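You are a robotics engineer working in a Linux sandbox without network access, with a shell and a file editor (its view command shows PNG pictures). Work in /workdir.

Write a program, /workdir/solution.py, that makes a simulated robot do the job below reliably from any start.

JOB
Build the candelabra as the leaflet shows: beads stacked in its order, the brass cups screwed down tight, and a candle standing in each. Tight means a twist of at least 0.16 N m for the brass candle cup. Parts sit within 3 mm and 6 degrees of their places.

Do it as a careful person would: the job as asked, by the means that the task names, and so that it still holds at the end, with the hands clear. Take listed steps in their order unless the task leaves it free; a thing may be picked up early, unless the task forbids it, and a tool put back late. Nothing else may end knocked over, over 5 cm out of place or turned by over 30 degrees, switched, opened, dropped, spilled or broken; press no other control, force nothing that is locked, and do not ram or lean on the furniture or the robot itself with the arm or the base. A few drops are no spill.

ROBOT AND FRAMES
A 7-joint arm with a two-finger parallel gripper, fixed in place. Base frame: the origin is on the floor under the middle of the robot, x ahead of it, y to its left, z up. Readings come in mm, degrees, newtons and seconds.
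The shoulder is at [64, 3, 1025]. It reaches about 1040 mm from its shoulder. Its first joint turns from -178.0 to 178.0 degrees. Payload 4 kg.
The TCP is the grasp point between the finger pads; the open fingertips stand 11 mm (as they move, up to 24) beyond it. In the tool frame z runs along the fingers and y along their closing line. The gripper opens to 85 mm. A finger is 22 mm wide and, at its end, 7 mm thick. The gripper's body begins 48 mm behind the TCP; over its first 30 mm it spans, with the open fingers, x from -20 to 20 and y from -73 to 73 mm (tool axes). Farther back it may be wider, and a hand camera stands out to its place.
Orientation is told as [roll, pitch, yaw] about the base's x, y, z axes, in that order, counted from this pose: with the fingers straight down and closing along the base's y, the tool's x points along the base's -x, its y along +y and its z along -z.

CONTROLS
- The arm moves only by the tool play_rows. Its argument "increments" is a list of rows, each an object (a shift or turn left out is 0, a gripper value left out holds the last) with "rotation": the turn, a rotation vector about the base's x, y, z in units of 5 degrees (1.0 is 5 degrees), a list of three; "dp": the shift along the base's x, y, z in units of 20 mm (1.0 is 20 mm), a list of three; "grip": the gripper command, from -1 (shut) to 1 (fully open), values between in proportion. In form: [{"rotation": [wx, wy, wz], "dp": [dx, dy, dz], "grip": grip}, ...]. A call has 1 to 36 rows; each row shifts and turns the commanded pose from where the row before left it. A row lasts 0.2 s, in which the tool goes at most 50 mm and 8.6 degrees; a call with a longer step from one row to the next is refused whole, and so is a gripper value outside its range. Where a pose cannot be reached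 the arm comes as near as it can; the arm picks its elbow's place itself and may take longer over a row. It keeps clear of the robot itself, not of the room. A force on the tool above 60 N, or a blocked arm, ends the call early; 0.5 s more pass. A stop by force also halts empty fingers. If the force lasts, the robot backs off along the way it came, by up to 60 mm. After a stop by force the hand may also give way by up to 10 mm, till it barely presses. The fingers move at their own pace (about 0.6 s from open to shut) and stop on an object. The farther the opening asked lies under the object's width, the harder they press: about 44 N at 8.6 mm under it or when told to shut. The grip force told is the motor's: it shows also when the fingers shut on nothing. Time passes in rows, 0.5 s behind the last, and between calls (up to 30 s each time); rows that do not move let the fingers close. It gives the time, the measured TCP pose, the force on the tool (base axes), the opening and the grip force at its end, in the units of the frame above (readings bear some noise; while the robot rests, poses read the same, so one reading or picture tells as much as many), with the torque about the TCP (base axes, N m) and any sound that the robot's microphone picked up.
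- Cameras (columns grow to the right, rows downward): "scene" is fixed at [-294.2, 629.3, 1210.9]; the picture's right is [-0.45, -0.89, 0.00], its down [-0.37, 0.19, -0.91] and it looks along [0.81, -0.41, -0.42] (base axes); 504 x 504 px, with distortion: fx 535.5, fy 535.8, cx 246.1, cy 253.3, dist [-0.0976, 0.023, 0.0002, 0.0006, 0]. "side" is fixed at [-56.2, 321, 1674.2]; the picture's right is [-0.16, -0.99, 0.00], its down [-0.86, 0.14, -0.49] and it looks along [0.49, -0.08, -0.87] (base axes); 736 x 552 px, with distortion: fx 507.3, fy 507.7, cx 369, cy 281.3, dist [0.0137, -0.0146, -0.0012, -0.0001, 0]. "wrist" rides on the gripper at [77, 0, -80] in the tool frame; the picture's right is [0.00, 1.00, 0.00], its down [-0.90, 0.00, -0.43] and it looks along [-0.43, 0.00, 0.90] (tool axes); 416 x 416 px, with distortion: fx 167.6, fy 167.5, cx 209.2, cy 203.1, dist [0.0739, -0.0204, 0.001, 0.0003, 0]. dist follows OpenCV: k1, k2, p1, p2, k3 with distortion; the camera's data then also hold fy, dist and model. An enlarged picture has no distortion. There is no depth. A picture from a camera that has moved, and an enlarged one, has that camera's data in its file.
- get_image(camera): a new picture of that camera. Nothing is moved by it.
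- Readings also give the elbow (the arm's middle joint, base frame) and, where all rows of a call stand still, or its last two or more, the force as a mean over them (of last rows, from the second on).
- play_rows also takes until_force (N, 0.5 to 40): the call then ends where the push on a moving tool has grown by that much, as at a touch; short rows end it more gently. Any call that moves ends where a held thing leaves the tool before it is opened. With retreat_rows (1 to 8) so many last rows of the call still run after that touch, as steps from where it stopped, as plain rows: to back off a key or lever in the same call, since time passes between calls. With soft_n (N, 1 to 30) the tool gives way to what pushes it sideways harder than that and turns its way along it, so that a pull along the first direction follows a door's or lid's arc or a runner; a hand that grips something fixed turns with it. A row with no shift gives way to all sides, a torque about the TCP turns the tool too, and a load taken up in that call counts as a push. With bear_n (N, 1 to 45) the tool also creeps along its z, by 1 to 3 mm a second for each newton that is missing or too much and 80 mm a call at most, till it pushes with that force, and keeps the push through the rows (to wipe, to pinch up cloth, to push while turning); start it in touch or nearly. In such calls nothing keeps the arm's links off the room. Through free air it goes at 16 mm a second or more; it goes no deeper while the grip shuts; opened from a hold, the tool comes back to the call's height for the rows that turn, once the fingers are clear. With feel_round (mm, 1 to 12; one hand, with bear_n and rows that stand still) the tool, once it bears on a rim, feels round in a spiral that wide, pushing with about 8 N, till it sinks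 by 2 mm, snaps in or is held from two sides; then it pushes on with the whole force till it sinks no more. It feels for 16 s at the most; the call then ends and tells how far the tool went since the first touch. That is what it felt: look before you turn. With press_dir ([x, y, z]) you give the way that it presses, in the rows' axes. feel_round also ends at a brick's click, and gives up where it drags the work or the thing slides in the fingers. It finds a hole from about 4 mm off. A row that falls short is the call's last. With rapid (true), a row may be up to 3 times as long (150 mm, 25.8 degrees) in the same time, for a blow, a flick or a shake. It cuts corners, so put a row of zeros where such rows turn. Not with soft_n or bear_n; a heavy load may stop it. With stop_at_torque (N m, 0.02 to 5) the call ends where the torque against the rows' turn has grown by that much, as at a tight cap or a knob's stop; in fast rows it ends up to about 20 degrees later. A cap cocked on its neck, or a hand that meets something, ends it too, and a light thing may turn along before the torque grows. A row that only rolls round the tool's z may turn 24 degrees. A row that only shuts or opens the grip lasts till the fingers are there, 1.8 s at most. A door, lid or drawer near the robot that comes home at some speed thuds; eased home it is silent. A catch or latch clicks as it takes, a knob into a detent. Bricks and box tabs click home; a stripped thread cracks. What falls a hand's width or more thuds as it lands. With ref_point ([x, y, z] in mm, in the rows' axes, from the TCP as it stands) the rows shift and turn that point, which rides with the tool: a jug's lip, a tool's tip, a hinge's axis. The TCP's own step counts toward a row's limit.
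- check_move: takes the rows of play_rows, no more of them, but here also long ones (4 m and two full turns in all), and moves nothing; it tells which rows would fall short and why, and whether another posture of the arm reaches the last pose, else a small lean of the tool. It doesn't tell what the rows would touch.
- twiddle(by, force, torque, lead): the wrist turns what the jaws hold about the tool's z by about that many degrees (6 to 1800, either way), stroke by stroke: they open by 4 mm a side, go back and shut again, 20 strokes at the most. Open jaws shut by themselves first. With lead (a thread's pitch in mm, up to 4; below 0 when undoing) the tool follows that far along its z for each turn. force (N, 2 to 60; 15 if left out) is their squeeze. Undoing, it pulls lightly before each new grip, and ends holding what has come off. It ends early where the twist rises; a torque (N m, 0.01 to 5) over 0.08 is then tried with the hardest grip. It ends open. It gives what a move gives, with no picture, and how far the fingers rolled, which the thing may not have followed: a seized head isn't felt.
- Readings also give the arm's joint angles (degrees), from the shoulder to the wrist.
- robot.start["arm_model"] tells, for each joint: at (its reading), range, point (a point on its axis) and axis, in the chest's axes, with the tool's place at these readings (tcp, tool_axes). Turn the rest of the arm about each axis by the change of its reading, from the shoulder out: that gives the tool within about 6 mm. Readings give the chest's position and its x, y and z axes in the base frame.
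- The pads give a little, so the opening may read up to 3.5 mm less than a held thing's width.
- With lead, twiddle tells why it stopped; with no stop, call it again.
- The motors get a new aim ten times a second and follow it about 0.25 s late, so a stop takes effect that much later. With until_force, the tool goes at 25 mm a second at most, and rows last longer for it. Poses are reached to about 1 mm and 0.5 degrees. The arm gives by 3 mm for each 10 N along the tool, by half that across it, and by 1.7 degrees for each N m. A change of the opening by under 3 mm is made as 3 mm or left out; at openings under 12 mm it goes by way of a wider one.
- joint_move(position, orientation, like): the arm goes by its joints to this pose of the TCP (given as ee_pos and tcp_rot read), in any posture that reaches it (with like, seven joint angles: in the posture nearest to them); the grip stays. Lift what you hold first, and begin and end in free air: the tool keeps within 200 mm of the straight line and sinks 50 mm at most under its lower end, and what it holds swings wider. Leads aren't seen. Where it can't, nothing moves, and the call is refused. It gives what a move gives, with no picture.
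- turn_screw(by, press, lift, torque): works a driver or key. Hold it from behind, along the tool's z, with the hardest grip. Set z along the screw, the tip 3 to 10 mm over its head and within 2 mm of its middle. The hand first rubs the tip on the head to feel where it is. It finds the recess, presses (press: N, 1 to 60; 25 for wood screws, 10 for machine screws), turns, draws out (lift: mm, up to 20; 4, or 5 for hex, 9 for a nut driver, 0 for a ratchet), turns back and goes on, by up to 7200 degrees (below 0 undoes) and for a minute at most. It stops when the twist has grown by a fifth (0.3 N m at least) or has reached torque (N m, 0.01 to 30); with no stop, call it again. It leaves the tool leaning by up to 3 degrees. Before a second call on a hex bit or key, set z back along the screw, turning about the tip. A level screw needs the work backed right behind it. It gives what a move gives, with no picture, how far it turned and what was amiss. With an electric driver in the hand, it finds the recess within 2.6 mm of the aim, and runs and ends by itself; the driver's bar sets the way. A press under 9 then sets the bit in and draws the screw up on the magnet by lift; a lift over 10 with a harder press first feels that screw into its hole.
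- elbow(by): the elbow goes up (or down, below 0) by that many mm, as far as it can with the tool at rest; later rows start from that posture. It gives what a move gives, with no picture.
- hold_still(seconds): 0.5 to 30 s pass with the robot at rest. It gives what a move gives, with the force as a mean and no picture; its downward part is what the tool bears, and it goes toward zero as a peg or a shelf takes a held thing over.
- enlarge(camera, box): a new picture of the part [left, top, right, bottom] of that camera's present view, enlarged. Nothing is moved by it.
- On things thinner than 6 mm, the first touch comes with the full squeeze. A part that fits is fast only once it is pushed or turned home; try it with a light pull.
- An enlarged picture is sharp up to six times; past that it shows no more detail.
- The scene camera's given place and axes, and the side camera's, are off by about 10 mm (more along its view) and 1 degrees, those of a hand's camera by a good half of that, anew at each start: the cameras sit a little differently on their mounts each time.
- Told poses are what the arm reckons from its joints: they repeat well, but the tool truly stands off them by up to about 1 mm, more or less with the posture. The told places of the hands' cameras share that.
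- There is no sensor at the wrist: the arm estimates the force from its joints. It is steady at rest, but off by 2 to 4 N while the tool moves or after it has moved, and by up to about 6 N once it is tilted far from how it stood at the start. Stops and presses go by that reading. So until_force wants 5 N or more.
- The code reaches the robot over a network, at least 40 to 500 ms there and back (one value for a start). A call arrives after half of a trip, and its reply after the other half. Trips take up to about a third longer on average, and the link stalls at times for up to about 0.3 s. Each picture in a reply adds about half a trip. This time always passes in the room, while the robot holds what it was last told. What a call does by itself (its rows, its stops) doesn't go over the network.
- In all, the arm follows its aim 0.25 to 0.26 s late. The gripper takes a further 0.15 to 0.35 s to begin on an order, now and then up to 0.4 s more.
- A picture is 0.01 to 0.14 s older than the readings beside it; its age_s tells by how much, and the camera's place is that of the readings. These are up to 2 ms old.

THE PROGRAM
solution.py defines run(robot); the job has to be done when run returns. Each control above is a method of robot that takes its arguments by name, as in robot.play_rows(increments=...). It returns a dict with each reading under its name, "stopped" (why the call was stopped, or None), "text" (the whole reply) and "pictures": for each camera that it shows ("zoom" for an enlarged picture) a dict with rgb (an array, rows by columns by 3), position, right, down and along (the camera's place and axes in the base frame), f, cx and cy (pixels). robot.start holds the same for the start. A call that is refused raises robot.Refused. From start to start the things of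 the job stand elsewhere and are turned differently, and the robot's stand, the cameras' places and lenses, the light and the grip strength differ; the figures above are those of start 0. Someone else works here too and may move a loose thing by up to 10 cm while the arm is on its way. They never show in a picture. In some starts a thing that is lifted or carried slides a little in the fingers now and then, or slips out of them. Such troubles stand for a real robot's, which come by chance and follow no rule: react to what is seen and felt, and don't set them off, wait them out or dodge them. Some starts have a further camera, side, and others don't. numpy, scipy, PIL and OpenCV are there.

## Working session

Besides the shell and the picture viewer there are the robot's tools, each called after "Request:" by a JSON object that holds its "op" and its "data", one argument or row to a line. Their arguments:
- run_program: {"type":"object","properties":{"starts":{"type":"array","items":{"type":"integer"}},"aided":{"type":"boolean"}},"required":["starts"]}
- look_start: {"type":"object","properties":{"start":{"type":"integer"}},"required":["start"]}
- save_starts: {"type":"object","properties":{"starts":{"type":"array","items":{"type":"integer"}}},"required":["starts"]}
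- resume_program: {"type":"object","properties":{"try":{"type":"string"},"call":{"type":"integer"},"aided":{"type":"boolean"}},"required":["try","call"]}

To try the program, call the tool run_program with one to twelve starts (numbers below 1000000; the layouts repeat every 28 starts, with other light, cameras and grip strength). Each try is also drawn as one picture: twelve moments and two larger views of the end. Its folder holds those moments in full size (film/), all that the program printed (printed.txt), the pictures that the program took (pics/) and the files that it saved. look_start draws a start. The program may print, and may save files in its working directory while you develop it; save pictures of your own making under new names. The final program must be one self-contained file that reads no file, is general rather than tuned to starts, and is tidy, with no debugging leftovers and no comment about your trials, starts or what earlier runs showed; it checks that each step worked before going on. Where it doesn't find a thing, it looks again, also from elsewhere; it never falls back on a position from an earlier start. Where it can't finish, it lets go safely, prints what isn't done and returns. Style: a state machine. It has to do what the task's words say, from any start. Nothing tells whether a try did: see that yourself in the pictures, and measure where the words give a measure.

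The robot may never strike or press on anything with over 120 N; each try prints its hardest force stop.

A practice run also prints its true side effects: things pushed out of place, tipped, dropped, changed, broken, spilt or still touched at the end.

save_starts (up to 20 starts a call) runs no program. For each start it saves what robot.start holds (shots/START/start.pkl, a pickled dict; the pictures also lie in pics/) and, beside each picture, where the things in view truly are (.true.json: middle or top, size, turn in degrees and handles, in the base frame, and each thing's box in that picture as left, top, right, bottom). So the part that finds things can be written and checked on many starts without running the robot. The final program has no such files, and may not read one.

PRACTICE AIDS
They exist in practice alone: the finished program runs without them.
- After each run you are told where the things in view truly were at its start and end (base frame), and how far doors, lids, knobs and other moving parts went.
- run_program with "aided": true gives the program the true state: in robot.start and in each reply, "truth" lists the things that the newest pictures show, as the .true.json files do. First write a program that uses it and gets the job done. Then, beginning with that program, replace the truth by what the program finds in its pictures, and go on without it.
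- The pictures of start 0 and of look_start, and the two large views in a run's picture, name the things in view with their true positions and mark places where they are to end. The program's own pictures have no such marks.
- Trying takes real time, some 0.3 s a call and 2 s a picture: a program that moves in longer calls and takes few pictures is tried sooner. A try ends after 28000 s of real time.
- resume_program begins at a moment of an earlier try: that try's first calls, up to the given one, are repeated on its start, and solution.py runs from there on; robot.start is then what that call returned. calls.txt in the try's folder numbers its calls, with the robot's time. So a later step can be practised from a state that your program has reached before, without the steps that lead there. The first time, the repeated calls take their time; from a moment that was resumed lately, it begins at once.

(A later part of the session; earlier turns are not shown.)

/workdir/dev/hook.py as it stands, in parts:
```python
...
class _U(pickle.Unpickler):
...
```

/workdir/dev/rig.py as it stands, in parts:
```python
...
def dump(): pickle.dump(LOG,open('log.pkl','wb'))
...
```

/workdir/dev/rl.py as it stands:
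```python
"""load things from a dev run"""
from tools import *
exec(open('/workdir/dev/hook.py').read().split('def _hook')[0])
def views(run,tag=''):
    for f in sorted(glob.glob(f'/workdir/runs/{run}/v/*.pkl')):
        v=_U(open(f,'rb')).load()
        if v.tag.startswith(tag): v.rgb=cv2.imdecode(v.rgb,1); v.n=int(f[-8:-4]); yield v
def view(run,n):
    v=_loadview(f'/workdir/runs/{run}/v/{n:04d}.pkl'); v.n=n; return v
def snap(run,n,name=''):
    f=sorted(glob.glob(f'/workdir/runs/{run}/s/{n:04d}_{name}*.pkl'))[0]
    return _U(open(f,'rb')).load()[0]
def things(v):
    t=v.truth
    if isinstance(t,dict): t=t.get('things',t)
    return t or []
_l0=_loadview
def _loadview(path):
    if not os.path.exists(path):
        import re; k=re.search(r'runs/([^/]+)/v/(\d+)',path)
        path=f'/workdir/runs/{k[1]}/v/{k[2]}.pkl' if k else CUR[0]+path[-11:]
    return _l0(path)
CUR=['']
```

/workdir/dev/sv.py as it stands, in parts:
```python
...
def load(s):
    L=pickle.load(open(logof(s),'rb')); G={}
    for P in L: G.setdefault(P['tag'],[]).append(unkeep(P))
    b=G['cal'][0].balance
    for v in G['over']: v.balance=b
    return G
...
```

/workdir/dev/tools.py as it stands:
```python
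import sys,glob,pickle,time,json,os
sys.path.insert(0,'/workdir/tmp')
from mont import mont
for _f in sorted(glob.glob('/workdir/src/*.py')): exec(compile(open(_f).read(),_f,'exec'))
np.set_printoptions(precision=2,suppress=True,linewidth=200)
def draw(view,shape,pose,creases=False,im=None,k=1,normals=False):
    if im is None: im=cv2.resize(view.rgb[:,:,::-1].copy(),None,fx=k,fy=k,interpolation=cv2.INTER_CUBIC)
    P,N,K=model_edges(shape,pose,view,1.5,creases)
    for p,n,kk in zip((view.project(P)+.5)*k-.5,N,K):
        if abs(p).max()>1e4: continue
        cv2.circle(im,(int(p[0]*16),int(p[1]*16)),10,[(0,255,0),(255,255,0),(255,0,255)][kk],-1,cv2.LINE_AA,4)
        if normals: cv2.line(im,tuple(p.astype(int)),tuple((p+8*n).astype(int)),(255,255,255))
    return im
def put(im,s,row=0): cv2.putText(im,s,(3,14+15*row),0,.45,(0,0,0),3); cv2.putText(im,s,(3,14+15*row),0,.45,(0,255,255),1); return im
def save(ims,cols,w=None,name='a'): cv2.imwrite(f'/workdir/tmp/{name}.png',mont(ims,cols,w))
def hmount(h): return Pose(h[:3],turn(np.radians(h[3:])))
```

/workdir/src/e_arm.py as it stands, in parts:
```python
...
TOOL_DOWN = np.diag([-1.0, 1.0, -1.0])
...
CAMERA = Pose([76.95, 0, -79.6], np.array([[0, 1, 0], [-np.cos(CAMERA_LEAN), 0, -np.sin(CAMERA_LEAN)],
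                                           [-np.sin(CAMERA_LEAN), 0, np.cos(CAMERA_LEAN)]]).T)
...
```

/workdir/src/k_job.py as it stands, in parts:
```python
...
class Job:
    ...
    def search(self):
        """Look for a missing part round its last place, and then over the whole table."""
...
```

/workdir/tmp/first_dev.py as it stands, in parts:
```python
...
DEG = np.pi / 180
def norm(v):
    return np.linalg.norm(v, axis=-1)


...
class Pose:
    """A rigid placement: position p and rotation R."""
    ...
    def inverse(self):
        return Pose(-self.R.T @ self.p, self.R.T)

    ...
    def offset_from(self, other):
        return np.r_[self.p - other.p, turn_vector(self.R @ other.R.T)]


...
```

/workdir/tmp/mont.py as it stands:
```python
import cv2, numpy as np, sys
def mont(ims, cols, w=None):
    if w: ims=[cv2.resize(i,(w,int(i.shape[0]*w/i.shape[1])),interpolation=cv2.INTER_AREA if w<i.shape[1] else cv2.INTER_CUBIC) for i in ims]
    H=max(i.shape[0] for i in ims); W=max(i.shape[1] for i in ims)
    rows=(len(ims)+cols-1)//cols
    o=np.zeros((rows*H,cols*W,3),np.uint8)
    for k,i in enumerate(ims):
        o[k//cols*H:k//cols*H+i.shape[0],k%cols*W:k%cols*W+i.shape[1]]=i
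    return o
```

```bash
cd /workdir; cat dev/lg.sh; grep -n -A14 "^--- look red disc" runs/031_start30/log.txt | head -32 | cut -c1-420; grep -A8 "^--- look red disc" runs/031_start32/log.txt | head -10 | cut -c1-420;  grep -A10 "^--- look red disc" runs/031_start44/log.txt | head -12 | cut -c1-420
```

```text
#!/bin/bash
# lg.sh run from to : compact log lines between call numbers
awk -v a=$2 -v b=$3 '/^#/{n=substr($1,2)+0} n>=a&&n<=b' /workdir/runs/$1/log.txt | grep -v "cpu\| picture " | sed -e "s/{'mean force[^}]*}//; s/play_rows //; s/ M=\[[^]]*\]//; s/stopped in row/row/; s/{'stopped': //" | cut -c1-${4:-190}
327:--- look red disc on the short rod (call 166, t 304.2)
328-#167 play_rows 18 t=308.9 p=[197.8, 358.8, 882.1] r=[-0.1, -0.1, -156.7] F=[-0.7, 0.5, 0.4] M=[-0.01, -0.01, -0.1] w=85.2 g=0.1 q=[51, 25, -23, 112, 13, 46, -58]  
329-#168 picture look red disc
330-#169 play_rows 5 t=312.7 p=[116.1, 323.5, 909.6] r=[-0.3, 34.8, -157.1] F=[-0.6, -0.4, -0.5] M=[0.0, -0.1, 0.04] w=85.2 g=0.1 q=[75, 22, -47, 132, 63, 60, -144] {'out of reach, approached as fa': "row 5 (row 5: the arm would meet the robot's body; short by 9.0 mm and"} 
331-#170 elbow 0 t=313.6 p=[116.0, 323.7, 909.7] r=[-0.3, 34.7, -157.0] F=[-0.5, -0.1, -0.6] M=[-0.03, -0.11, 0.02] w=85.2 g=0.0 q=[75, 22, -47, 132, 63, 60, -144] {'out of reach, approached as fa': 'row 1'} {'by': 250}
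332-#171 play_rows 1 t=314.4 p=[116.0, 323.6, 909.6] r=[-0.3, 34.7, -157.0] F=[-0.6, -0.3, -0.5] M=[-0.01, -0.1, 0.03] w=85.2 g=0.0 q=[75, 22, -47, 132, 63, 60, -144] {'out of reach, approached as fa': "row 1 (row 1: the arm would meet the robot's body; short by 9.0 mm and"} 
333-#172 elbow 0 t=315.3 p=[116.0, 323.6, 909.6] r=[-0.3, 34.7, -157.0] F=[-0.6, -0.2, -0.5] M=[-0.01, -0.1, 0.02] w=85.2 g=0.0 q=[75, 22, -47, 132, 63, 60, -144] {'out of reach, approached as fa': 'row 1'} {'by': 250}
334-#173 play_rows 1 t=316.1 p=[116.0, 323.6, 909.6] r=[-0.3, 34.7, -157.0] F=[-0.5, -0.1, -0.5] M=[-0.03, -0.09, 0.02] w=85.2 g=0.1 q=[75, 22, -47, 132, 63, 60, -144] {'out of reach, approached as fa': "row 1 (row 1: the arm would meet the robot's body; short by 9.0 mm and"} 
335-#174 elbow 0 t=317.0 p=[116.0, 323.6, 909.6] r=[-0.3, 34.7, -157.0] F=[-0.5, -0.2, -0.6] M=[-0.02, -0.1, 0.03] w=85.2 g=0.0 q=[75, 22, -47, 132, 63, 60, -144] {'out of reach, approached as fa': 'row 1'} {'by': 250}
336-!!! the move fell short
337-    cpu 0.4
338---- recover red disc on the short rod (call 174, t 317.0)
339-    cpu 0.0
340:--- look red disc on the short rod (call 174, t 317.0)
341-#175 play_rows 5 t=318.9 p=[197.0, 359.1, 882.3] r=[-0.2, -0.2, -156.6] F=[-1.1, 0.5, 0.9] M=[0.01, -0.03, -0.05] w=85.2 g=0.2 q=[26, 40, -66, 111, 43, 59, -88]  
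342-#176 picture look red disc
343-#177 elbow 0 t=321.4 p=[197.1, 359.1, 882.4] r=[-0.1, -0.1, -156.6] F=[-1.4, 0.3, 1.4] M=[-0.12, -0.21, -0.02] w=85.2 g=0.1 q=[48, 26, -29, 112, 16, 47, -62] {'out of reach, approached as fa': 'row 1'} {'by': 250}
344-#178 play_rows 5 t=324.6 p=[114.4, 323.6, 909.0] r=[-0.1, 35.4, -156.7] F=[-0.3, -0.3, -1.5] M=[0.14, -0.11, 0.04] w=85.2 g=0.1 q=[78, 22, -44, 132, 63, 60, -145] {'out of reach, approached as fa': "row 5 (row 5: the arm would meet the robot's body; short by 8.0 mm and"} 
345-#179 elbow 0 t=325.5 p=[114.0, 323.8, 909.5] r=[0.0, 35.3, -156.6] F=[-0.7, -0.2, -1.4] M=[0.08, -0.01, 0.01] w=85.2 g=0.1 q=[78, 22, -44, 132, 62, 60, -144] {'out of reach, approached as fa': 'row 1'} {'by': 250}
346-#180 play_rows 1 t=326.3 p=[114.0, 323.8, 909.5] r=[0.0, 35.3, -156.6] F=[-0.7, -0.3, -1.2] M=[0.1, 0.01, 0.01] w=85.2 g=0.0 q=[78, 22, -44, 132, 62, 60, -144] {'out of reach, approached as fa': "row 1 (row 1: the arm would meet the robot's body; short by 7.0 mm and"} 
347-#181 elbow 0 t=327.3 p=[114.0, 323.8, 909.5] r=[0.0, 35.3, -156.6] F=[-0.6, -0.2, -1.2] M=[0.09, 0.0, 0.0] w=85.2 g=0.0 q=[78, 22, -44, 132, 62, 60, -144] {'out of reach, approached as fa': 'row 1'} {'by': 250}
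348-#182 play_rows 1 t=328.1 p=[114.0, 323.8, 909.5] r=[0.0, 35.3, -156.6] F=[-0.7, -0.2, -1.2] M=[0.09, 0.0, 0.01] w=85.2 g=0.0 q=[78, 22, -44, 132, 62, 60, -144] {'out of reach, approached as fa': "row 1 (row 1: the arm would meet the robot's body; short by 7.0 mm and"} 
349-#183 elbow 0 t=329.0 p=[114.0, 323.8, 909.5] r=[0.0, 35.3, -156.6] F=[-0.6, -0.2, -1.3] M=[0.09, 0.01, 0.01] w=85.2 g=0.1 q=[78, 22, -44, 132, 62, 60, -144] {'out of reach, approached as fa': 'row 1'} {'by': 250}
350-!!! the move fell short
351-    cpu 0.4
352---- recover red disc on the short rod (call 183, t 329.0)
353-    cpu 0.0
354:--- look red disc on the short rod (call 183, t 329.0)
355-#184 play_rows 5 t=331.0 p=[198.1, 359.3, 881.7] r=[-0.1, 0.0, -156.8] F=[-1.2, 0.3, 0.3] M=[0.04, -0.06, 0.01] w=85.2 g=0.0 q=[27, 39, -64, 111, 42, 58, -87]  
356-#185 picture look red disc
357-#186 elbow 0 t=333.9 p=[197.4, 359.0, 882.3] r=[0.2, 0.1, -156.8] F=[-0.4, 0.1, 0.8] M=[-0.11, 0.29, -0.07] w=85.2 g=0.0 q=[63, 23, -8, 112, 5, 46, -51] {'out of reach, approached as fa': 'row 1'} {'by': 250}
358-#187 play_rows 5 t=337.9 p=[114.6, 323.8, 910.1] r=[-0.5, 35.2, -156.9] F=[-0.2, 0.0, -1.1] M=[-0.1, -0.08, -0.11] w=85.2 g=0.0 q=[77, 21, -45, 132, 63, 59, -144] {'out of reach, approached as fa': "row 5 (row 5: the arm would meet the robot's body; short by 8.0 mm and"} 
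--- look red disc on the short rod (call 166, t 315.2)
#167 play_rows 8 t=318.3 p=[176.3, 352.3, 878.8] r=[0.1, 0.1, -108.3] F=[2.0, 0.1, -0.2] M=[0.09, 0.48, 0.0] w=85.3 g=0.0 q=[71, 22, -1, 115, 0, 43, 0]  
#168 picture look red disc
#169 play_rows 5 t=323.4 p=[117.8, 324.1, 853.3] r=[24.1, 22.4, -103.4] F=[0.7, 1.6, -0.1] M=[-0.12, 0.33, -0.1] w=85.3 g=0.0 q=[75, 32, -46, 137, 77, 57, -111] {'out of reach, approached as fa': "row 5 (row 5: the arm would meet the robot's body; short by 12.0 mm an"} 
#170 elbow 0 t=324.5 p=[118.0, 323.8, 853.1] r=[24.1, 22.3, -103.4] F=[0.1, 1.2, 0.3] M=[-0.12, 0.2, -0.12] w=85.3 g=0.0 q=[80, 29, -39, 137, 76, 52, -110] {'out of reach, approached as fa': 'row 1'} {'by': 250}
#171 play_rows 1 t=325.3 p=[118.2, 323.8, 853.3] r=[24.1, 22.3, -103.4] F=[0.7, 1.4, -0.1] M=[-0.1, 0.24, -0.09] w=85.3 g=0.1 q=[80, 29, -39, 137, 76, 52, -110] {'out of reach, approached as fa': "row 1 (row 1: the arm would meet the robot's body; short by 12.0 mm an"} 
#172 elbow 0 t=326.2 p=[118.3, 323.8, 853.2] r=[24.1, 22.3, -103.4] F=[0.8, 1.4, -0.2] M=[-0.09, 0.24, -0.08] w=85.3 g=0.0 q=[80, 29, -39, 137, 76, 52, -110] {'out of reach, approached as fa': 'row 1'} {'by': 250}
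#173 play_rows 1 t=327.0 p=[118.2, 323.8, 853.2] r=[24.1, 22.3, -103.4] F=[0.7, 1.4, -0.2] M=[-0.09, 0.23, -0.09] w=85.3 g=0.1 q=[80, 29, -39, 137, 76, 52, -110] {'out of reach, approached as fa': "row 1 (row 1: the arm would meet the robot's body; short by 12.0 mm an"} 
#174 elbow 0 t=327.9 p=[118.2, 323.8, 853.2] r=[24.1, 22.3, -103.4] F=[0.7, 1.3, -0.1] M=[-0.1, 0.25, -0.09] w=85.3 g=0.1 q=[80, 29, -39, 137, 76, 52, -110] {'out of reach, approached as fa': 'row 1'} {'by': 250}
--
--- look red disc on the short rod (call 206, t 418.9)
#207 play_rows 17 t=423.7 p=[185.5, 345.1, 879.7] r=[0.2, 0.0, -155.7] F=[-0.1, 1.2, 1.0] M=[-0.06, -0.09, -0.15] w=85.2 g=0.0 q=[46, 25, -32, 115, 18, 46, -64]  
#208 picture look red disc
#209 play_rows 5 t=426.1 p=[123.9, 316.5, 900.8] r=[0.1, 26.8, -155.7] F=[-0.5, 0.0, -2.7] M=[0.17, -0.21, -0.07] w=85.2 g=0.1 q=[91, 13, -15, 133, 49, 41, -120] {'out of reach, approached as fa': "row 4 (row 4: the arm would meet the robot's body; short by 10.0 mm an"} 
#210 elbow 0 t=427.2 p=[124.2, 316.6, 900.7] r=[0.0, 26.7, -155.9] F=[-0.6, -0.4, -2.7] M=[0.2, -0.22, -0.02] w=85.2 g=0.1 q=[91, 13, -15, 133, 49, 41, -120] {'out of reach, approached as fa': 'row 1'} {'by': 250}
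#211 play_rows 2 t=428.1 p=[124.2, 316.6, 900.7] r=[0.0, 26.7, -155.9] F=[-0.6, -0.4, -2.7] M=[0.2, -0.22, -0.02] w=85.2 g=0.0 q=[91, 13, -15, 133, 49, 41, -120] {'out of reach, approached as fa': "row 1 (row 1: the arm would meet the robot's body; short by 16.0 mm an"} 
#212 elbow 0 t=429.2 p=[124.2, 316.6, 900.7] r=[0.0, 26.7, -155.9] F=[-0.6, -0.4, -2.7] M=[0.2, -0.22, -0.02] w=85.2 g=0.1 q=[91, 13, -15, 133, 49, 41, -120] {'out of reach, approached as fa': 'row 1'} {'by': 250}
#213 play_rows 2 t=430.1 p=[124.2, 316.6, 900.7] r=[0.0, 26.7, -155.9] F=[-0.6, -0.4, -2.7] M=[0.2, -0.22, -0.02] w=85.2 g=0.2 q=[91, 13, -15, 133, 49, 41, -120] {'out of reach, approached as fa': "row 1 (row 1: the arm would meet the robot's body; short by 16.0 mm an"} 
#214 elbow 0 t=431.2 p=[124.2, 316.6, 900.7] r=[0.0, 26.7, -155.9] F=[-0.6, -0.3, -2.7] M=[0.19, -0.22, -0.03] w=85.2 g=0.0 q=[91, 13, -15, 133, 49, 41, -120] {'out of reach, approached as fa': 'row 1'} {'by': 250}
!!! the move fell short
    cpu 0.3
--
```

```bash
cd /workdir/dev; cat > t30.py <<'E'
from tools import *
import re
rows=[]
for f in sorted(glob.glob('../runs/0[23]*/log.txt')):
    for l in open(f):
        m=re.match(r"#(\d+) (\w+) \d+ t=\S+ p=(\[.*?\]) r=(\[.*?\]) .* q=(\[.*?\]) (.*)",l)
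        if not m or m[2]=='elbow': continue
        p=np.array(eval(m[3])); R=Rotation.from_euler('xyz',eval(m[4]),degrees=True).as_matrix()@TOOL_DOWN
        why=re.search(r"row \d+: ([a-z' ]+)",m[6]) if 'out of reach' in m[6] else None
        rows.append((f.split('/')[2],int(m[1]),p,R,np.array(eval(m[5])),why[1] if why else ('?' if 'out of reach' in m[6] else '')))
pickle.dump(rows,open('../tmp/poses.pkl','wb'))
seen=set()
for r in rows:
    if r[5]:
        w=r[2]-309.5*r[3][:,2]; key=(r[0],tuple((w/25).round()))
        if key in seen: continue
        seen.add(key); print(r[0],r[1],r[5][:32],'tcp',r[2].round(),'wrist',w.round(),'cam',(r[2]+r[3]@[85,0,-100]).round(),r[4])
ok=[r for r in rows if not r[5]]
W=np.array([r[2]-309.5*r[3][:,2] for r in ok]); print(len(ok))
i=np.argsort(norm(W[:,:2]))
last=None
for k in i[:60]:
    if last is None or norm(W[k]-last)>10: print(ok[k][0],ok[k][1],W[k].round(),ok[k][4]); last=W[k]
print('least x'); last=None
for k in np.argsort(W[:,0])[:30]:
    if last is None or norm(W[k]-last)>10: print(ok[k][0],ok[k][1],W[k].round(),ok[k][4]); last=W[k]
E
python t30.py | head -90
```

```text
031_start30 169 the arm would meet the robot's b tcp [116. 324. 910.] wrist [ -46.  253. 1164.] cam [ 128.  328. 1040.] [  75   22  -47  132   63   60 -144]
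031_start30 178 the arm would meet the robot's b tcp [114. 324. 909.] wrist [ -50.  252. 1161.] cam [ 125.  328. 1040.] [  78   22  -44  132   63   60 -145]
031_start30 196 the arm would meet the robot's b tcp [126. 336. 920.] wrist [ -32.  256. 1173.] cam [ 140.  337. 1050.] [  81   16  -34  132   61   52 -138]
031_start32 169 the arm would meet the robot's b tcp [118. 324. 853.] wrist [ -30.  249. 1115.] cam [ 88. 376. 970.] [  75   32  -46  137   77   57 -111]
031_start32 241 the arm would meet the robot's b tcp [118. 324. 981.] wrist [ -28.  249. 1243.] cam [  89.  376. 1098.] [  53   58 -112  125   66  117 -109]
031_start44 209 the arm would meet the robot's b tcp [124. 316. 901.] wrist [  -4.  260. 1177.] cam [ 152.  329. 1028.] [  91   13  -15  133   49   41 -120]
031_start44 227 the arm would meet the robot's b tcp [124. 317. 901.] wrist [  -2.  263. 1178.] cam [ 153.  331. 1028.] [  90   13  -15  132   48   42 -119]
9843
031_start30 280 [ -49.  253. 1353.] [  25   16 -103  109   49   89 -114]
031_start44 303 [  -1.  259. 1376.] [ 84  -5 -17 108  25  73 -83]
031_start37 169 [  27.  262. 1096.] [149  58  86 141 -61  26  30]
021_start0 166 [  34.  265. 1157.] [ 91  16  -5 135  53  51 -97]
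021_start3 290 [ -72.  260. 1149.] [  81   27  -47  130   68   65 -149]
031_start49 584 [ 152.  235. 1243.] [ 64   2  -5 128   0  50 -43]
031_start37 147 [  81.  272. 1103.] [137  54  84 139 -52  23  22]
021_start23 148 [ 237. -157. 1153.] [-79  19 -45 139 -35  44  90]
021_start24 254 [ 241.  152. 1166.] [ 59  11  22 140 -46  33 -22]
021_start18 171 [ 104.  267. 1154.] [ 98  17  22 135  48  44 -90]
031_start49 330 [  96.  272. 1158.] [ 74  16 -10 134  55  53 -97]
031_start41 155 [ -40.  289. 1158.] [  85   22  -31  128   64   57 -141]
021_start18 250 [-103.  273. 1160.] [  83   29  -51  125   69   68 -143]
031_start49 159 [ -23.  291. 1164.] [  86   20  -25  128   61   56 -138]
021_start5 158 [ 119.  267. 1093.] [  98   29   27  138   67   27 -104]
031_start45 178 [   6.  294. 1104.] [  70   34  -40  132   78   61 -111]
021_start18 518 [ -51.  292. 1160.] [  84   23  -34  126   64   59 -140]
031_start49 586 [ -12.  298. 1214.] [ 85  13 -22 123  24  60 -51]
021_start14 144 [ -16.  301. 1165.] [  83   21  -26  126   61   56 -137]
031_start49 588 [ 154.  261. 1303.] [ 60   0 -10 117   0  63   1]
031_start49 590 [ 301.  -50. 1202.] [ 28   7  45 135 -33  72 108]
021_start24 23 [ 222.  209. 1339.] [  9  -4 -39 113  -2  48  -2]
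021_start10 206 [ 206.  225. 1098.] [102  41  66 140  -1  11 -33]
021_start6 437 [ 138.  273. 1301.] [ 32   2 -43 116   2  62 129]
031_start39 167 [-117.  284. 1156.] [  86   31  -48  122   71   67 -142]
031_start30 126 [ -11.  309. 1150.] [157  52  89 129 -38  32 -31]
021_start6 23 [ 239.  196. 1330.] [  7  -4 -37 114  -3  47   2]
031_start35 292 [ 263.  165. 1104.] [ 72  29  44 141  55  22 -92]
021_start1 457 [   3.  311. 1159.] [  91   21  -12  126   60   50 -134]
020_start7 288 [ 264.  165. 1106.] [ 71  29  43 140  55  23 -91]
031_start48 249 [ -73.  304. 1161.] [  84   27  -40  123   67   62 -138]
021_start24 258 [  83.  303. 1113.] [ 97  26  15 132  27  26 -12]
021_start6 165 [ 299.  -97. 1155.] [-74  35 -72 135 -10  30  51]
021_start3 146 [ 276.  151. 1180.] [ 42  11   9 134  -3  35   4]
021_start5 284 [ -30.  313. 1147.] [  90   24  -20  125   65   52 -138]
021_start24 256 [  85.  303. 1114.] [ 96  26  15 132  27  26 -11]
031_start48 270 [  95.  302. 1092.] [129  47  68 134 -31  13   2]
021_start24 260 [  97.  303. 1065.] [ 97  35  19 134  31  14 -15]
021_start3 23 [ 211.  239. 1338.] [ 16  -1 -40 111   5  48 -14]
021_start10 271 [ 283.  147. 1332.] [ 12  -3 -19 114  -6  47  12]
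021_start19 163 [ -41.  317. 1097.] [144  40  52 128  25  15 -53]
021_start6 144 [ 218.  233. 1105.] [  67   26   15  136   67   34 -102]
021_start19 143 [-118.  297. 1156.] [  88   30  -44  120   70   65 -139]
021_start18 230 [ 107.  303. 1096.] [ 99  30  23 133  66  29 -98]
021_start23 24 [ 102.  305. 1338.] [ 35   4 -50 107  20  53 -46]
021_start23 17 [ 293.  133. 1339.] [ -6  -4 -33 113 -12  50  27]
021_start10 306 [ 323.  -20. 1149.] [-53  33 -66 135 -17  28  56]
021_start6 444 [ 199.  256. 1188.] [ 43  15 -22 128   9  39  82]
021_start0 186 [ 273.  176. 1295.] [ 63  -1  24 119   0  23   0]
021_start24 169 [ 258.  198. 1188.] [ 58  12  15 131  -5  38   6]
021_start1 232 [  19.  325. 1155.] [151  51  88 126 -35  32 -35]
021_start3 248 [ 252.  209. 1183.] [ 23  16 -28 129  12  38 -13]
021_start10 17 [ 285.  167. 1322.] [  3   0 -32 114   0  45   0]
021_start6 449 [ 122.  309. 1072.] [ 62  36 -22 130  50  34  98]
021_start6 451 [ 122.  310. 1107.] [ 58  31 -27 129  44  40 106]
021_start6 427 [ 178.  281. 1186.] [ 58  16 -11 126   5  39  41]
031_start41 277 [ -42.  331. 1148.] [  91   26  -21  122   66   53 -135]
least x
021_start10 126 [-132.  387. 1084.] [ 107   40  -14  109   40   67 -114]
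031_start37 255 [-118.  484. 1099.] [112  45   4  91  32  69 -94]
021_start19 143 [-118.  297. 1156.] [  88   30  -44  120   70   65 -139]
031_start39 167 [-117.  284. 1156.] [  86   31  -48  122   71   67 -142]
021_start18 250 [-103.  273. 1160.] [  83   29  -51  125   69   68 -143]
031_start40 147 [-100.  504. 1104.] [114  46  11  88  27  68 -88]
031_start39 146 [ -99.  399. 1099.] [ 104   38  -12  109   70   46 -129]
021_start19 468 [ -92.  384. 1214.] [ 90  27 -30 104  59  66 -75]
031_start40 126 [ -91.  349. 1090.] [154  50  63 120 -28  17 -45]
021_start10 283 [ -75.  370. 1099.] [ 102   35  -10  116   72   45 -135]
031_start48 249 [ -73.  304. 1161.] [  84   27  -40  123   67   62 -138]
021_start3 290 [ -72.  260. 1149.] [  81   27  -47  130   68   65 -149]
021_start18 499 [ -60.  380. 1095.] [ 146   49   60  116  -18   19 -143]
031_start48 147 [ -60.  409. 1096.] [142  49  56 111  -9  21 -62]
021_start18 518 [ -51.  292. 1160.] [  84   23  -34  126   64   59 -140]
031_start30 280 [ -49.  253. 1353.] [  25   16 -103  109   49   89 -114]
027_start19 597 [ -48.  373. 1099.] [145  47  60 118 -13  18 -58]
031_start45 154 [ -46.  464. 1089.] [134  52  51 101  -8  24 -61]
021_start0 271 [ -45.  358. 1095.] [148  50  65 121 -28  18 -45]
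027_start19 839 [ -45.  367. 1103.] [148  49  65 119 -26  19   0]
031_start41 277 [ -42.  331. 1148.] [  91   26  -21  122   66   53 -135]
021_start19 163 [ -41.  317. 1097.] [144  40  52 128  25  15 -53]
031_start41 155 [ -40.  289. 1158.] [  85   22  -31  128   64   57 -141]
021_start19 357 [ -31.  386. 1093.] [142  50  61 117 -21  18  -5]
```

View /workdir/runs/031_start48/film.png

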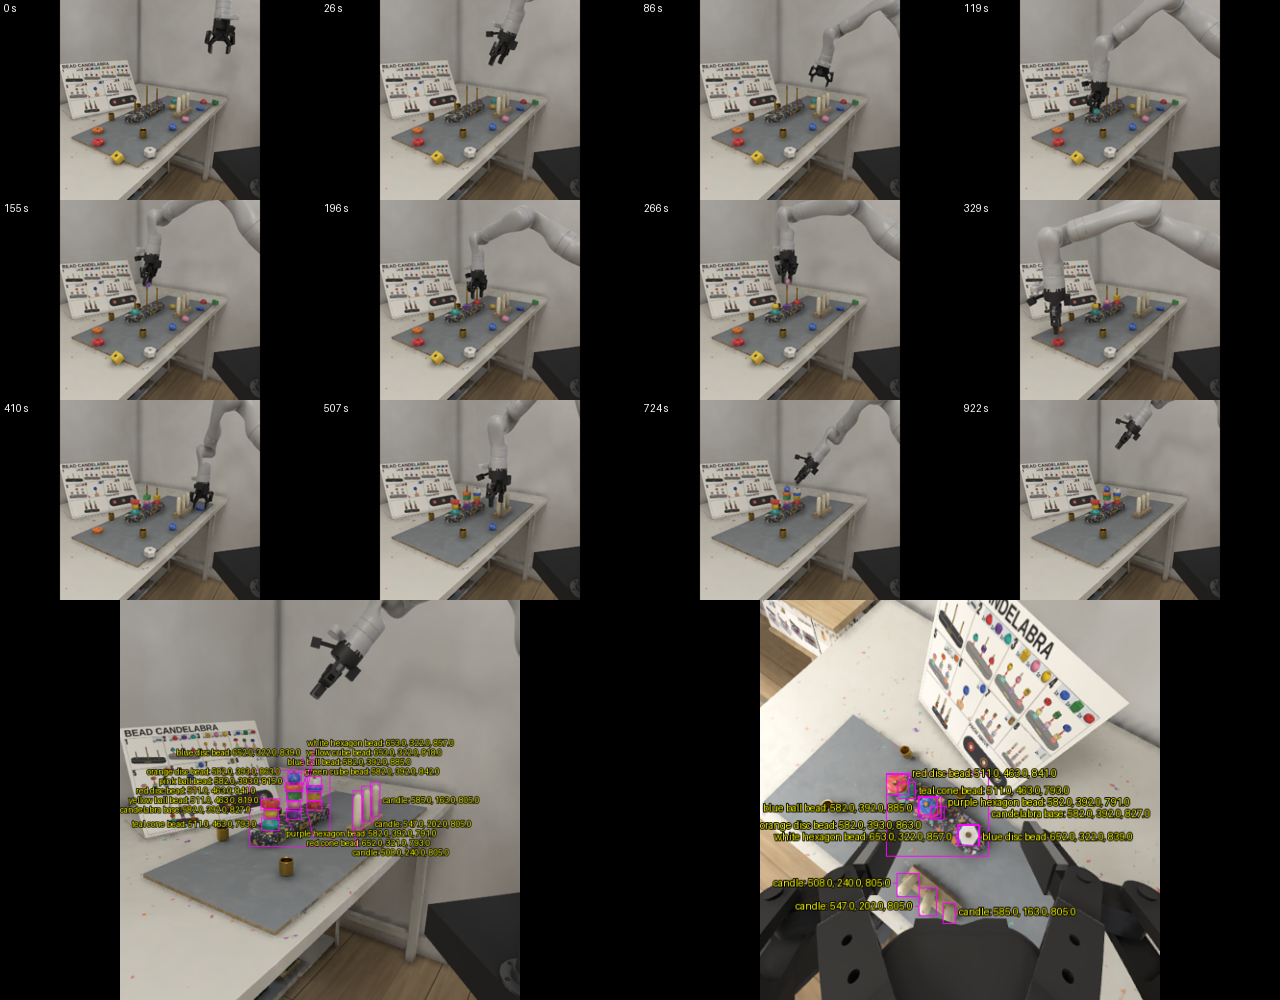

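```bash
cd /workdir; grep "stock cup" runs/031_start48/log.txt | head -8; grep -E "^(---|!!!|  \. )" runs/031_start45/log.txt | grep -v "stock\|^--- \(let_go\|recover\|look\|choose\|check\|thread\|pick\)" | cut -c1-150 | sed -n 1,75p
```

```text
  . stock cup 0.73 47.67 [655.32 427.91 764.46] [-0.02 -0.02  1.  ]
  . stock cup 0.75 37.92 [520.3  578.5  764.87] [-0.01 -0.02  1.  ]
  . stock cup 0.65 11.93 [314.69 455.2  763.61] [0.11 0.06 0.99]
  . stock cup 0.87 51.94 [655.4  427.64 764.43] [-0.01  0.    1.  ]
  . stock cup 0.85 52.66 [655.77 427.58 764.45] [-0.02 -0.    1.  ]
  . stock cup 0.84 54.64 [655.73 427.37 764.65] [-0.02 -0.01  1.  ]
  . stock cup 0.86 54.92 [655.49 427.25 764.55] [-0.02 -0.01  1.  ]
  . stock cup 0.84 52.33 [655.71 427.27 764.45] [-0.02 -0.01  1.  ]
--- survey None (call 0, t 0)
--- calibrate None (call 28, t 30.1)
  . base [544.63 455.74 780.61] [0. 0. 1.] 101.29 mount [  1.67  -9.13 -20.42   0.03   0.25  -0.69]
  . grasp 0.9 10.0 [-0.    0.37 13.46] 75.0
  . confirm 0.99 [747.66 279.94 761.33] [ 0.03 -0.16  0.07  0.2   0.58  0.  ]
--- carry teal cone on the short rod (call 51, t 103.3)
  . held 68 0.77 [ 0.1  0.2 -0.1 -1. ] 69 0.78 [ 0.2  0.2 -0.4 -1.2] 69 0.78 [ 0.3  0.2 -0.4 -1.2] 71 0.78 [ 0.3  0.2 -0.5 -1.9]
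  . base [-0.17  0.04  0.13 -0.02  0.01  0.01]
  . held 3 0.33 [ 0.4  0.   0.3 -0.6] 39 0.51 [-1.1  0.1  4.3  0. ] 74 0.81 [-3.1  0.1  6.2 -0.6] 73 0.81 [-3.   0.1  6.1 -0.9]
  . base [-0.08 -0.04 -0.28 -0.04  0.01  0.04]
  . entered 6.19
  . seated 0.83 [-0.01 -0.16  2.45 -0.4   0.09 -0.  ]
  . grasp 0.46 0.0 [ 0.    0.   16.59] 125.0
  . confirm 0.95 [663.5  192.53 759.03] [-0.05  0.12  0.2  -0.32  0.3  -0.01]
--- carry purple hexagon on the tall rod (call 74, t 141.1)
  . held 73 0.86 [0.1 0.2 0.1 0.7] 74 0.87 [-0.   0.2  0.2  0.7] 74 0.86 [0.2 0.2 0.  0.8] 75 0.87 [0.  0.2 0.2 1.1]
  . base [-0.05 -0.11  0.13  0.    0.02 -0.03]
  . held -1 0.35 [ 0.3 -0.   0.2 -0.2] 36 0.46 [-0.2 -0.   3.2  1.3] 76 0.86 [-2.6 -0.   5.5  0.3] 77 0.86 [-2.7 -0.   5.6  0.5]
  . base [-0.15 -0.15  0.06 -0.    0.01  0.01]
  . entered 6.08
  . seated 0.86 [ 0.03 -0.01  0.53 -0.14  0.01  1.67]
  . grasp 1.52 10.0 [ 0.   -2.74  8.04] 93.0
  . confirm 1.0 [578.86  23.72 759.4 ] [-0.1   0.12  0.38 -1.09 -0.12  0.  ]
--- carry red cone on the medium rod (call 97, t 177.4)
  . held 54 0.67 [ 0.4 -0.   0.2  0.2] 53 0.68 [ 0.  -0.   0.6  0.5] 57 0.68 [ 0.7  0.  -0.1  0.4] 57 0.68 [ 0.6 -0.  -0.   0.9]
  . base [-0.34 -0.14  0.26 -0.02 -0.01  0.  ]
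  . held 11 0.51 [ 0.5 -0.1  0.3 -1.1] 37 0.6 [-0.9 -0.1  3.7  0.5] 59 0.72 [-2.6 -0.1  5.4  0.2] 59 0.71 [-2.6 -0.1  5.3  0.4]
  . base [-0.22 -0.09  0.24 -0.01 -0.   -0.02]
  . entered 5.21
!!! it stopped 5.2 mm into its way in
--- carry red cone on the medium rod (call 107, t 190.4)
  . held 8 0.5 [ 0.2 -0.   0.1 -0.7] 30 0.4 [-0.8 -0.   3.5  0.5] 62 0.74 [-3.2 -0.1  5.7  0.1] 62 0.74 [-3.1 -0.1  5.6 -0.1]
  . base [-0.33 -0.22  0.41 -0.   -0.    0.02]
  . entered 5.67
  . seated 0.92 [ 0.2  -0.1   1.21 -0.29 -0.27 -0.  ]
!!! it has been moved
  . grasp 0.18 0.0 [ 0.    0.   14.93] 51.0
  . confirm 1.0 [606.04 217.85 762.98] [-0.03 -0.03  0.05  0.2   0.12  0.  ]
--- carry yellow ball on the short rod (call 131, t 236.5)
  . held 53 0.62 [ 0.   0.   0.  -0.2] 53 0.62 [ 0.   0.   0.  -0.2] 53 0.63 [-0.   0.   0.1 -0.2] 54 0.64 [ 0.   0.   0.  -0.4]
  . base [-0.16  0.05 -0.06  0.    0.01  0.01]
  . held 1 0.24 [ 0.2 -0.   0.1  0.2] 27 0.33 [-0.1 -0.   3.3  0.6] 50 0.61 [-2.4 -0.1  5.3 -0.2] 50 0.6 [-2.6 -0.   5.5 -0.4]
  . base [-0.21 -0.07  0.09  0.   -0.    0.04]
  . entered 5.18
!!! it stopped 5.2 mm into its way in
--- carry yellow ball on the short rod (call 141, t 247.9)
  . held 4 0.3 [ 0.1 -0.   0.   0.4] 18 0.32 [-0.1 -0.   3.1  0.9] 41 0.68 [-3.1 -0.   5.7  0.1] 54 0.68 [-3.2 -0.   5.9  0.6]
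  . base [-0.38 -0.23 -0.01 -0.01 -0.    0.03]
  . entered 5.89
  . seated 0.92 [ 0.05 -0.23  1.69 -0.08  0.16 -0.  ]
  . grasp 0.09 0.0 [ 0.    0.   14.93] 105.0
  . confirm 0.98 [176.39 614.94 762.56] [ 0.06  0.04 -0.1   0.19  0.6  -0.  ]
--- carry pink ball on the tall rod (call 162, t 280.2)
  . held 47 0.68 [-0.   0.  -0.   0.2] 47 0.68 [ 0.   0.  -0.   0.2] 47 0.69 [ 0.   0.  -0.   0.2] 46 0.67 [ 0.1  0.  -0.1  0.2]
  . base [-0.38 -0.36  0.09  0.01  0.01 -0.02]
  . held -1 0.26 [ 0.2 -0.   0.   0.3] 15 0.35 [-0.1 -0.1  3.1  0.2] 48 0.71 [-2.7 -0.1  5.3  0.1] 36 0.71 [-2.8 -0.1  5.5 -0. ]
  . base [-0.61 -0.3   0.18 -0.   -0.   -0.03]
  . entered 6.48
  . seated 0.9 [ 0.14 -0.11  0.82 -0.1   0.09 -0.  ]
  . grasp 0.71 10.0 [ 0.   -2.68 15.18] 69.0
  . confirm 1.0 [266.6  374.11 761.33] [ 0.11 -0.08 -0.27  0.38  0.16 -0.11]
--- carry yellow cube on the medium rod (call 185, t 318.0)
  . held 61 0.78 [0.1 0.2 0.  0.4] 61 0.78 [-0.   0.2  0.2  0.5] 62 0.79 [-0.   0.2  0.2  0.5] 62 0.79 [0.1 0.2 0.1 0.9]
  . base [-0.54 -0.55  0.35 -0.01 -0.   -0.02]
  . held 0 0.4 [ 0.3 -0.1  0.3  0.5] 45 0.64 [-1.  -0.   4.   0.7] 64 0.78 [-2.5 -0.   5.4  0.2] 64 0.78 [-2.7  0.   5.6  0.3]
  . base [-0.47 -0.36  0.33 -0.01  0.01  0.  ]
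  . entered 6.21
  . seated 0.92 [ 0.02 -0.16  1.44  0.23  0.19  0.08]
  . grasp 1.25 0.0 [ 0.    0.   15.47] 23.0
  . confirm 0.97 [420.43 306.89 757.05] [ 0.16  0.11  0.14  0.43  0.16 -0.  ]
--- carry red disc on the short rod (call 209, t 358.6)
  . held 75 0.82 [0.  0.2 0.1 0.9] 75 0.82 [-0.1  0.2  0.2  0.8] 74 0.81 [-0.2  0.2  0.3  0.8] 75 0.8 [0.  0.2 0.1 1.3]
  . base [-0.48 -0.29  0.12  0.01 -0.01  0.02]
  . held 5 0.37 [ 0.4 -0.   0.2 -0.4] 38 0.39 [-0.1 -0.   3.6  1.3] 77 0.81 [-3.  -0.   6.4  0.1] 77 0.81 [-2.9 -0.   6.3  0.2]
  . base [-0.47 -0.29 -0.21 -0.01  0.02  0.02]
```

```bash
cd /workdir/dev; cat > t31.py <<'E'
from rl import *
from rl import _U
import re
for d in sorted(glob.glob('../runs/021_*')+glob.glob('../runs/031_*')):
    run=d.split('/')[-1]; out=[]; last=None
    for l in open(d+'/log.txt'):
        m=re.match(r"#(\d+) (\w+) \d+ t=\S+ p=(\[.*?\]) r=(\[.*?\]) ",l)
        if m: last=Pose(eval(m[3]),Rotation.from_euler('xyz',eval(m[4]),degrees=True).as_matrix()@TOOL_DOWN)
        if ' picture ' in l and len(out)<12:
            v=_U(open(f"{d}/v/{int(l.split()[0][1:]):04d}.pkl",'rb')).load()
            out.append((last.inverse()@v.told).offset_from(CAMERA)/[1,1,1,DEG,DEG,DEG])
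        if 'mount [' in l: mount=l.split('mount ')[1].strip(); break
    print(run,np.median(out,0),np.std(out,0).max().round(2),mount)
E
python t31.py; python - <<'E'
import pickle,glob,numpy as np
from scipy.spatial.transform import Rotation
for f in sorted(glob.glob('/workdir/shots/*/start.pkl'),key=lambda f:int(f.split('/')[-2])):
    s=pickle.load(open(f,'rb')); w=s['pictures']['wrist']
    R=Rotation.from_euler('xyz',s['tcp_rot'],degrees=True).as_matrix()@np.diag([-1,1,-1])
    print(f.split('/')[-2],((np.array(w['position'])-s['ee_pos'])@R).round(1),(np.array(w['along'])@R).round(3),round(w['f']),end=' | ')
E
```

```text
021_start0 [-0.29  0.08  0.17  0.04  0.02 -0.04] 0.47 [-0.3  -2.14 -5.6  -0.21  0.02  0.61]
021_start1 [-0.04 -0.42 -0.06  0.03  0.01 -0.06] 0.46 [-3.45  3.88 -0.89 -0.42  0.13 -0.25]
021_start10 [-0.26  0.05  0.11  0.08  0.01 -0.02] 0.47 [ 0.2   7.67  0.43  0.09 -0.17  0.5 ]
021_start14 [-0.08 -0.16 -0.06  0.02 -0.04  0.07] 0.33 [ 0.69  5.68  0.78 -0.18 -0.64  0.08]
021_start15 [-0.26 -0.05  0.01 -0.04 -0.03  0.06] 0.27 [-2.96  2.07 -6.93 -0.06 -0.03  0.16]
021_start18 [ 0.02  0.1   0.1   0.02 -0.02  0.02] 0.46 [ 4.27  2.42  9.3   0.37 -0.08  0.15]
021_start19 [-0.14  0.05 -0.02  0.04  0.03 -0.03] 0.43 [-2.41 -1.76 -0.12  0.54 -0.45 -0.53]
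021_start23 [-0.18  0.13  0.07  0.12 -0.02 -0.02] 0.33 [-0.08  0.03  6.36  0.23  0.02 -0.13]
021_start24 [-0.03 -0.02  0.05  0.01  0.05  0.05] 0.5 [-6.82 -6.24  5.67 -0.37 -0.51  0.46]
021_start3 [-0.17 -0.   -0.13  0.07 -0.03 -0.01] 0.43 [ 0.86 -4.8   5.92 -0.3  -0.05  0.21]
021_start5 [-0.19 -0.13  0.13 -0.05  0.03  0.01] 0.41 [ 4.46  5.77  5.93 -0.1   0.06  0.37]
021_start6 [ 0.15  0.25  0.05  0.06  0.04 -0.09] 0.5 [-3.03 -1.44 -4.5  -0.01 -0.35  0.69]
031_start30 [-0.24 -0.28  0.18  0.09 -0.    0.02] 0.38 [-1.13  2.87  3.93 -0.14  0.26 -0.34]
031_start32 [ 0.03 -0.22 -0.11 -0.04 -0.11 -0.01] 0.24 [-0.47 -6.88 11.33 -0.09 -0.04  0.8 ]
031_start35 [-0.17  0.1   0.24  0.07 -0.05 -0.01] 0.36 [ 3.56 -0.74 -8.59  0.71 -0.04 -0.42]
031_start36 [-0.33  0.19  0.39  0.01  0.05 -0.01] 0.43 [ -1.11  -1.69 -14.94  -0.42  -0.12   0.04]
031_start37 [-0.18 -0.14  0.13 -0.03  0.05  0.02] 0.35 [-1.64 -1.79  6.9  -0.03 -0.44  0.01]
031_start39 [-0.2   0.07  0.    0.03 -0.02 -0.01] 0.4 [ 3.42  1.51  0.97  0.13 -0.15 -0.14]
031_start40 [-0.1   0.05 -0.1   0.01 -0.04 -0.04] 0.32 [-1.88 -8.91 -7.74  0.05  0.01  0.19]
031_start41 [-0.11  0.05  0.14 -0.02 -0.09 -0.01] 0.46 [ 0.39  2.15  8.96 -0.68  0.17  0.62]
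031_start44 [-0.26  0.21 -0.1   0.01  0.08 -0.03] 0.39 [ 4.97 -1.14  3.88  0.08 -0.24  0.07]
031_start45 [-2.95  0.05  5.79 -0.01 -0.08  0.04] 0.22 [  1.67  -9.13 -20.42   0.03   0.25  -0.69]
031_start48 [-0.07 -0.09  0.05  0.1  -0.    0.07] 0.36 [ 0.21  4.96  0.97 -0.23  0.2  -0.12]
031_start49 [-0.11  0.   -0.16 -0.03 -0.02  0.16] 0.33 [ 3.87 -1.07  4.85 -0.38  0.31 -0.22]
0 [ 76.8   0.2 -79.6] [-0.43  -0.001  0.903] 168 | 1 [ 76.7  -0.2 -79.5] [-0.43  -0.     0.903] 168 | 2 [ 77.1  -0.1 -79.3] [-0.431  0.     0.902] 168 | 3 [ 76.8  -0.3 -79.5] [-0.43  -0.     0.903] 168 | 4 [ 77.   -0.2 -80.1] [-0.429  0.002  0.903] 168 | 5 [ 76.7  -0.1 -79.6] [-0.431 -0.001  0.902] 168 | 6 [ 76.9  -0.1 -79.5] [-0.431  0.001  0.902] 168 | 7 [ 77.    0.1 -79.5] [-0.432 -0.     0.902] 168 | 8 [ 77.   -0.1 -79.8] [-0.43   0.001  0.903] 168 | 9 [ 76.7   0.  -79.5] [-0.429  0.     0.903] 168 | 10 [ 76.9  -0.3 -79.5] [-0.43   0.001  0.903] 168 | 11 [ 77.   -0.  -79.7] [-0.431  0.001  0.902] 168 | 12 [ 76.7  -0.1 -79.5] [-0.431 -0.001  0.902] 168 | 13 [ 77.1   0.  -79.3] [-0.43  -0.002  0.903] 168 | 14 [ 76.9   0.3 -79.5] [-0.43  -0.     0.903] 168 | 15 [ 76.9  -0.1 -79.5] [-0.431  0.     0.902] 168 | 16 [ 76.8   0.  -79.7] [-0.429 -0.001  0.903] 168 | 17 [ 77.1  -0.3 -79.7] [-0.43  -0.001  0.903] 168 | 18 [ 77.1  -0.2 -79.9] [-0.432  0.     0.902] 168 | 19 [ 77.1  -0.  -79.4] [-0.431  0.001  0.902] 168 | 20 [ 76.8   0.  -79.7] [-0.43   0.001  0.903] 168 | 21 [ 76.9  -0.  -79.4] [-0.431  0.001  0.902] 168 | 22 [ 76.8  -0.2 -79.7] [-0.43   0.     0.903] 168 | 23 [ 77.    0.3 -79.5] [-0.43   0.001  0.903] 168 | 24 [ 77.   -0.1 -79.5] [-0.431  0.     0.902] 168 | 25 [ 77.    0.3 -79.7] [-0.43   0.003  0.903] 168 | 26 [ 77.4  -0.2 -79.6] [-0.429  0.001  0.903] 168 | 27 [ 77.1   0.  -79.8] [-0.432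  0.     0.902] 168 | 
```

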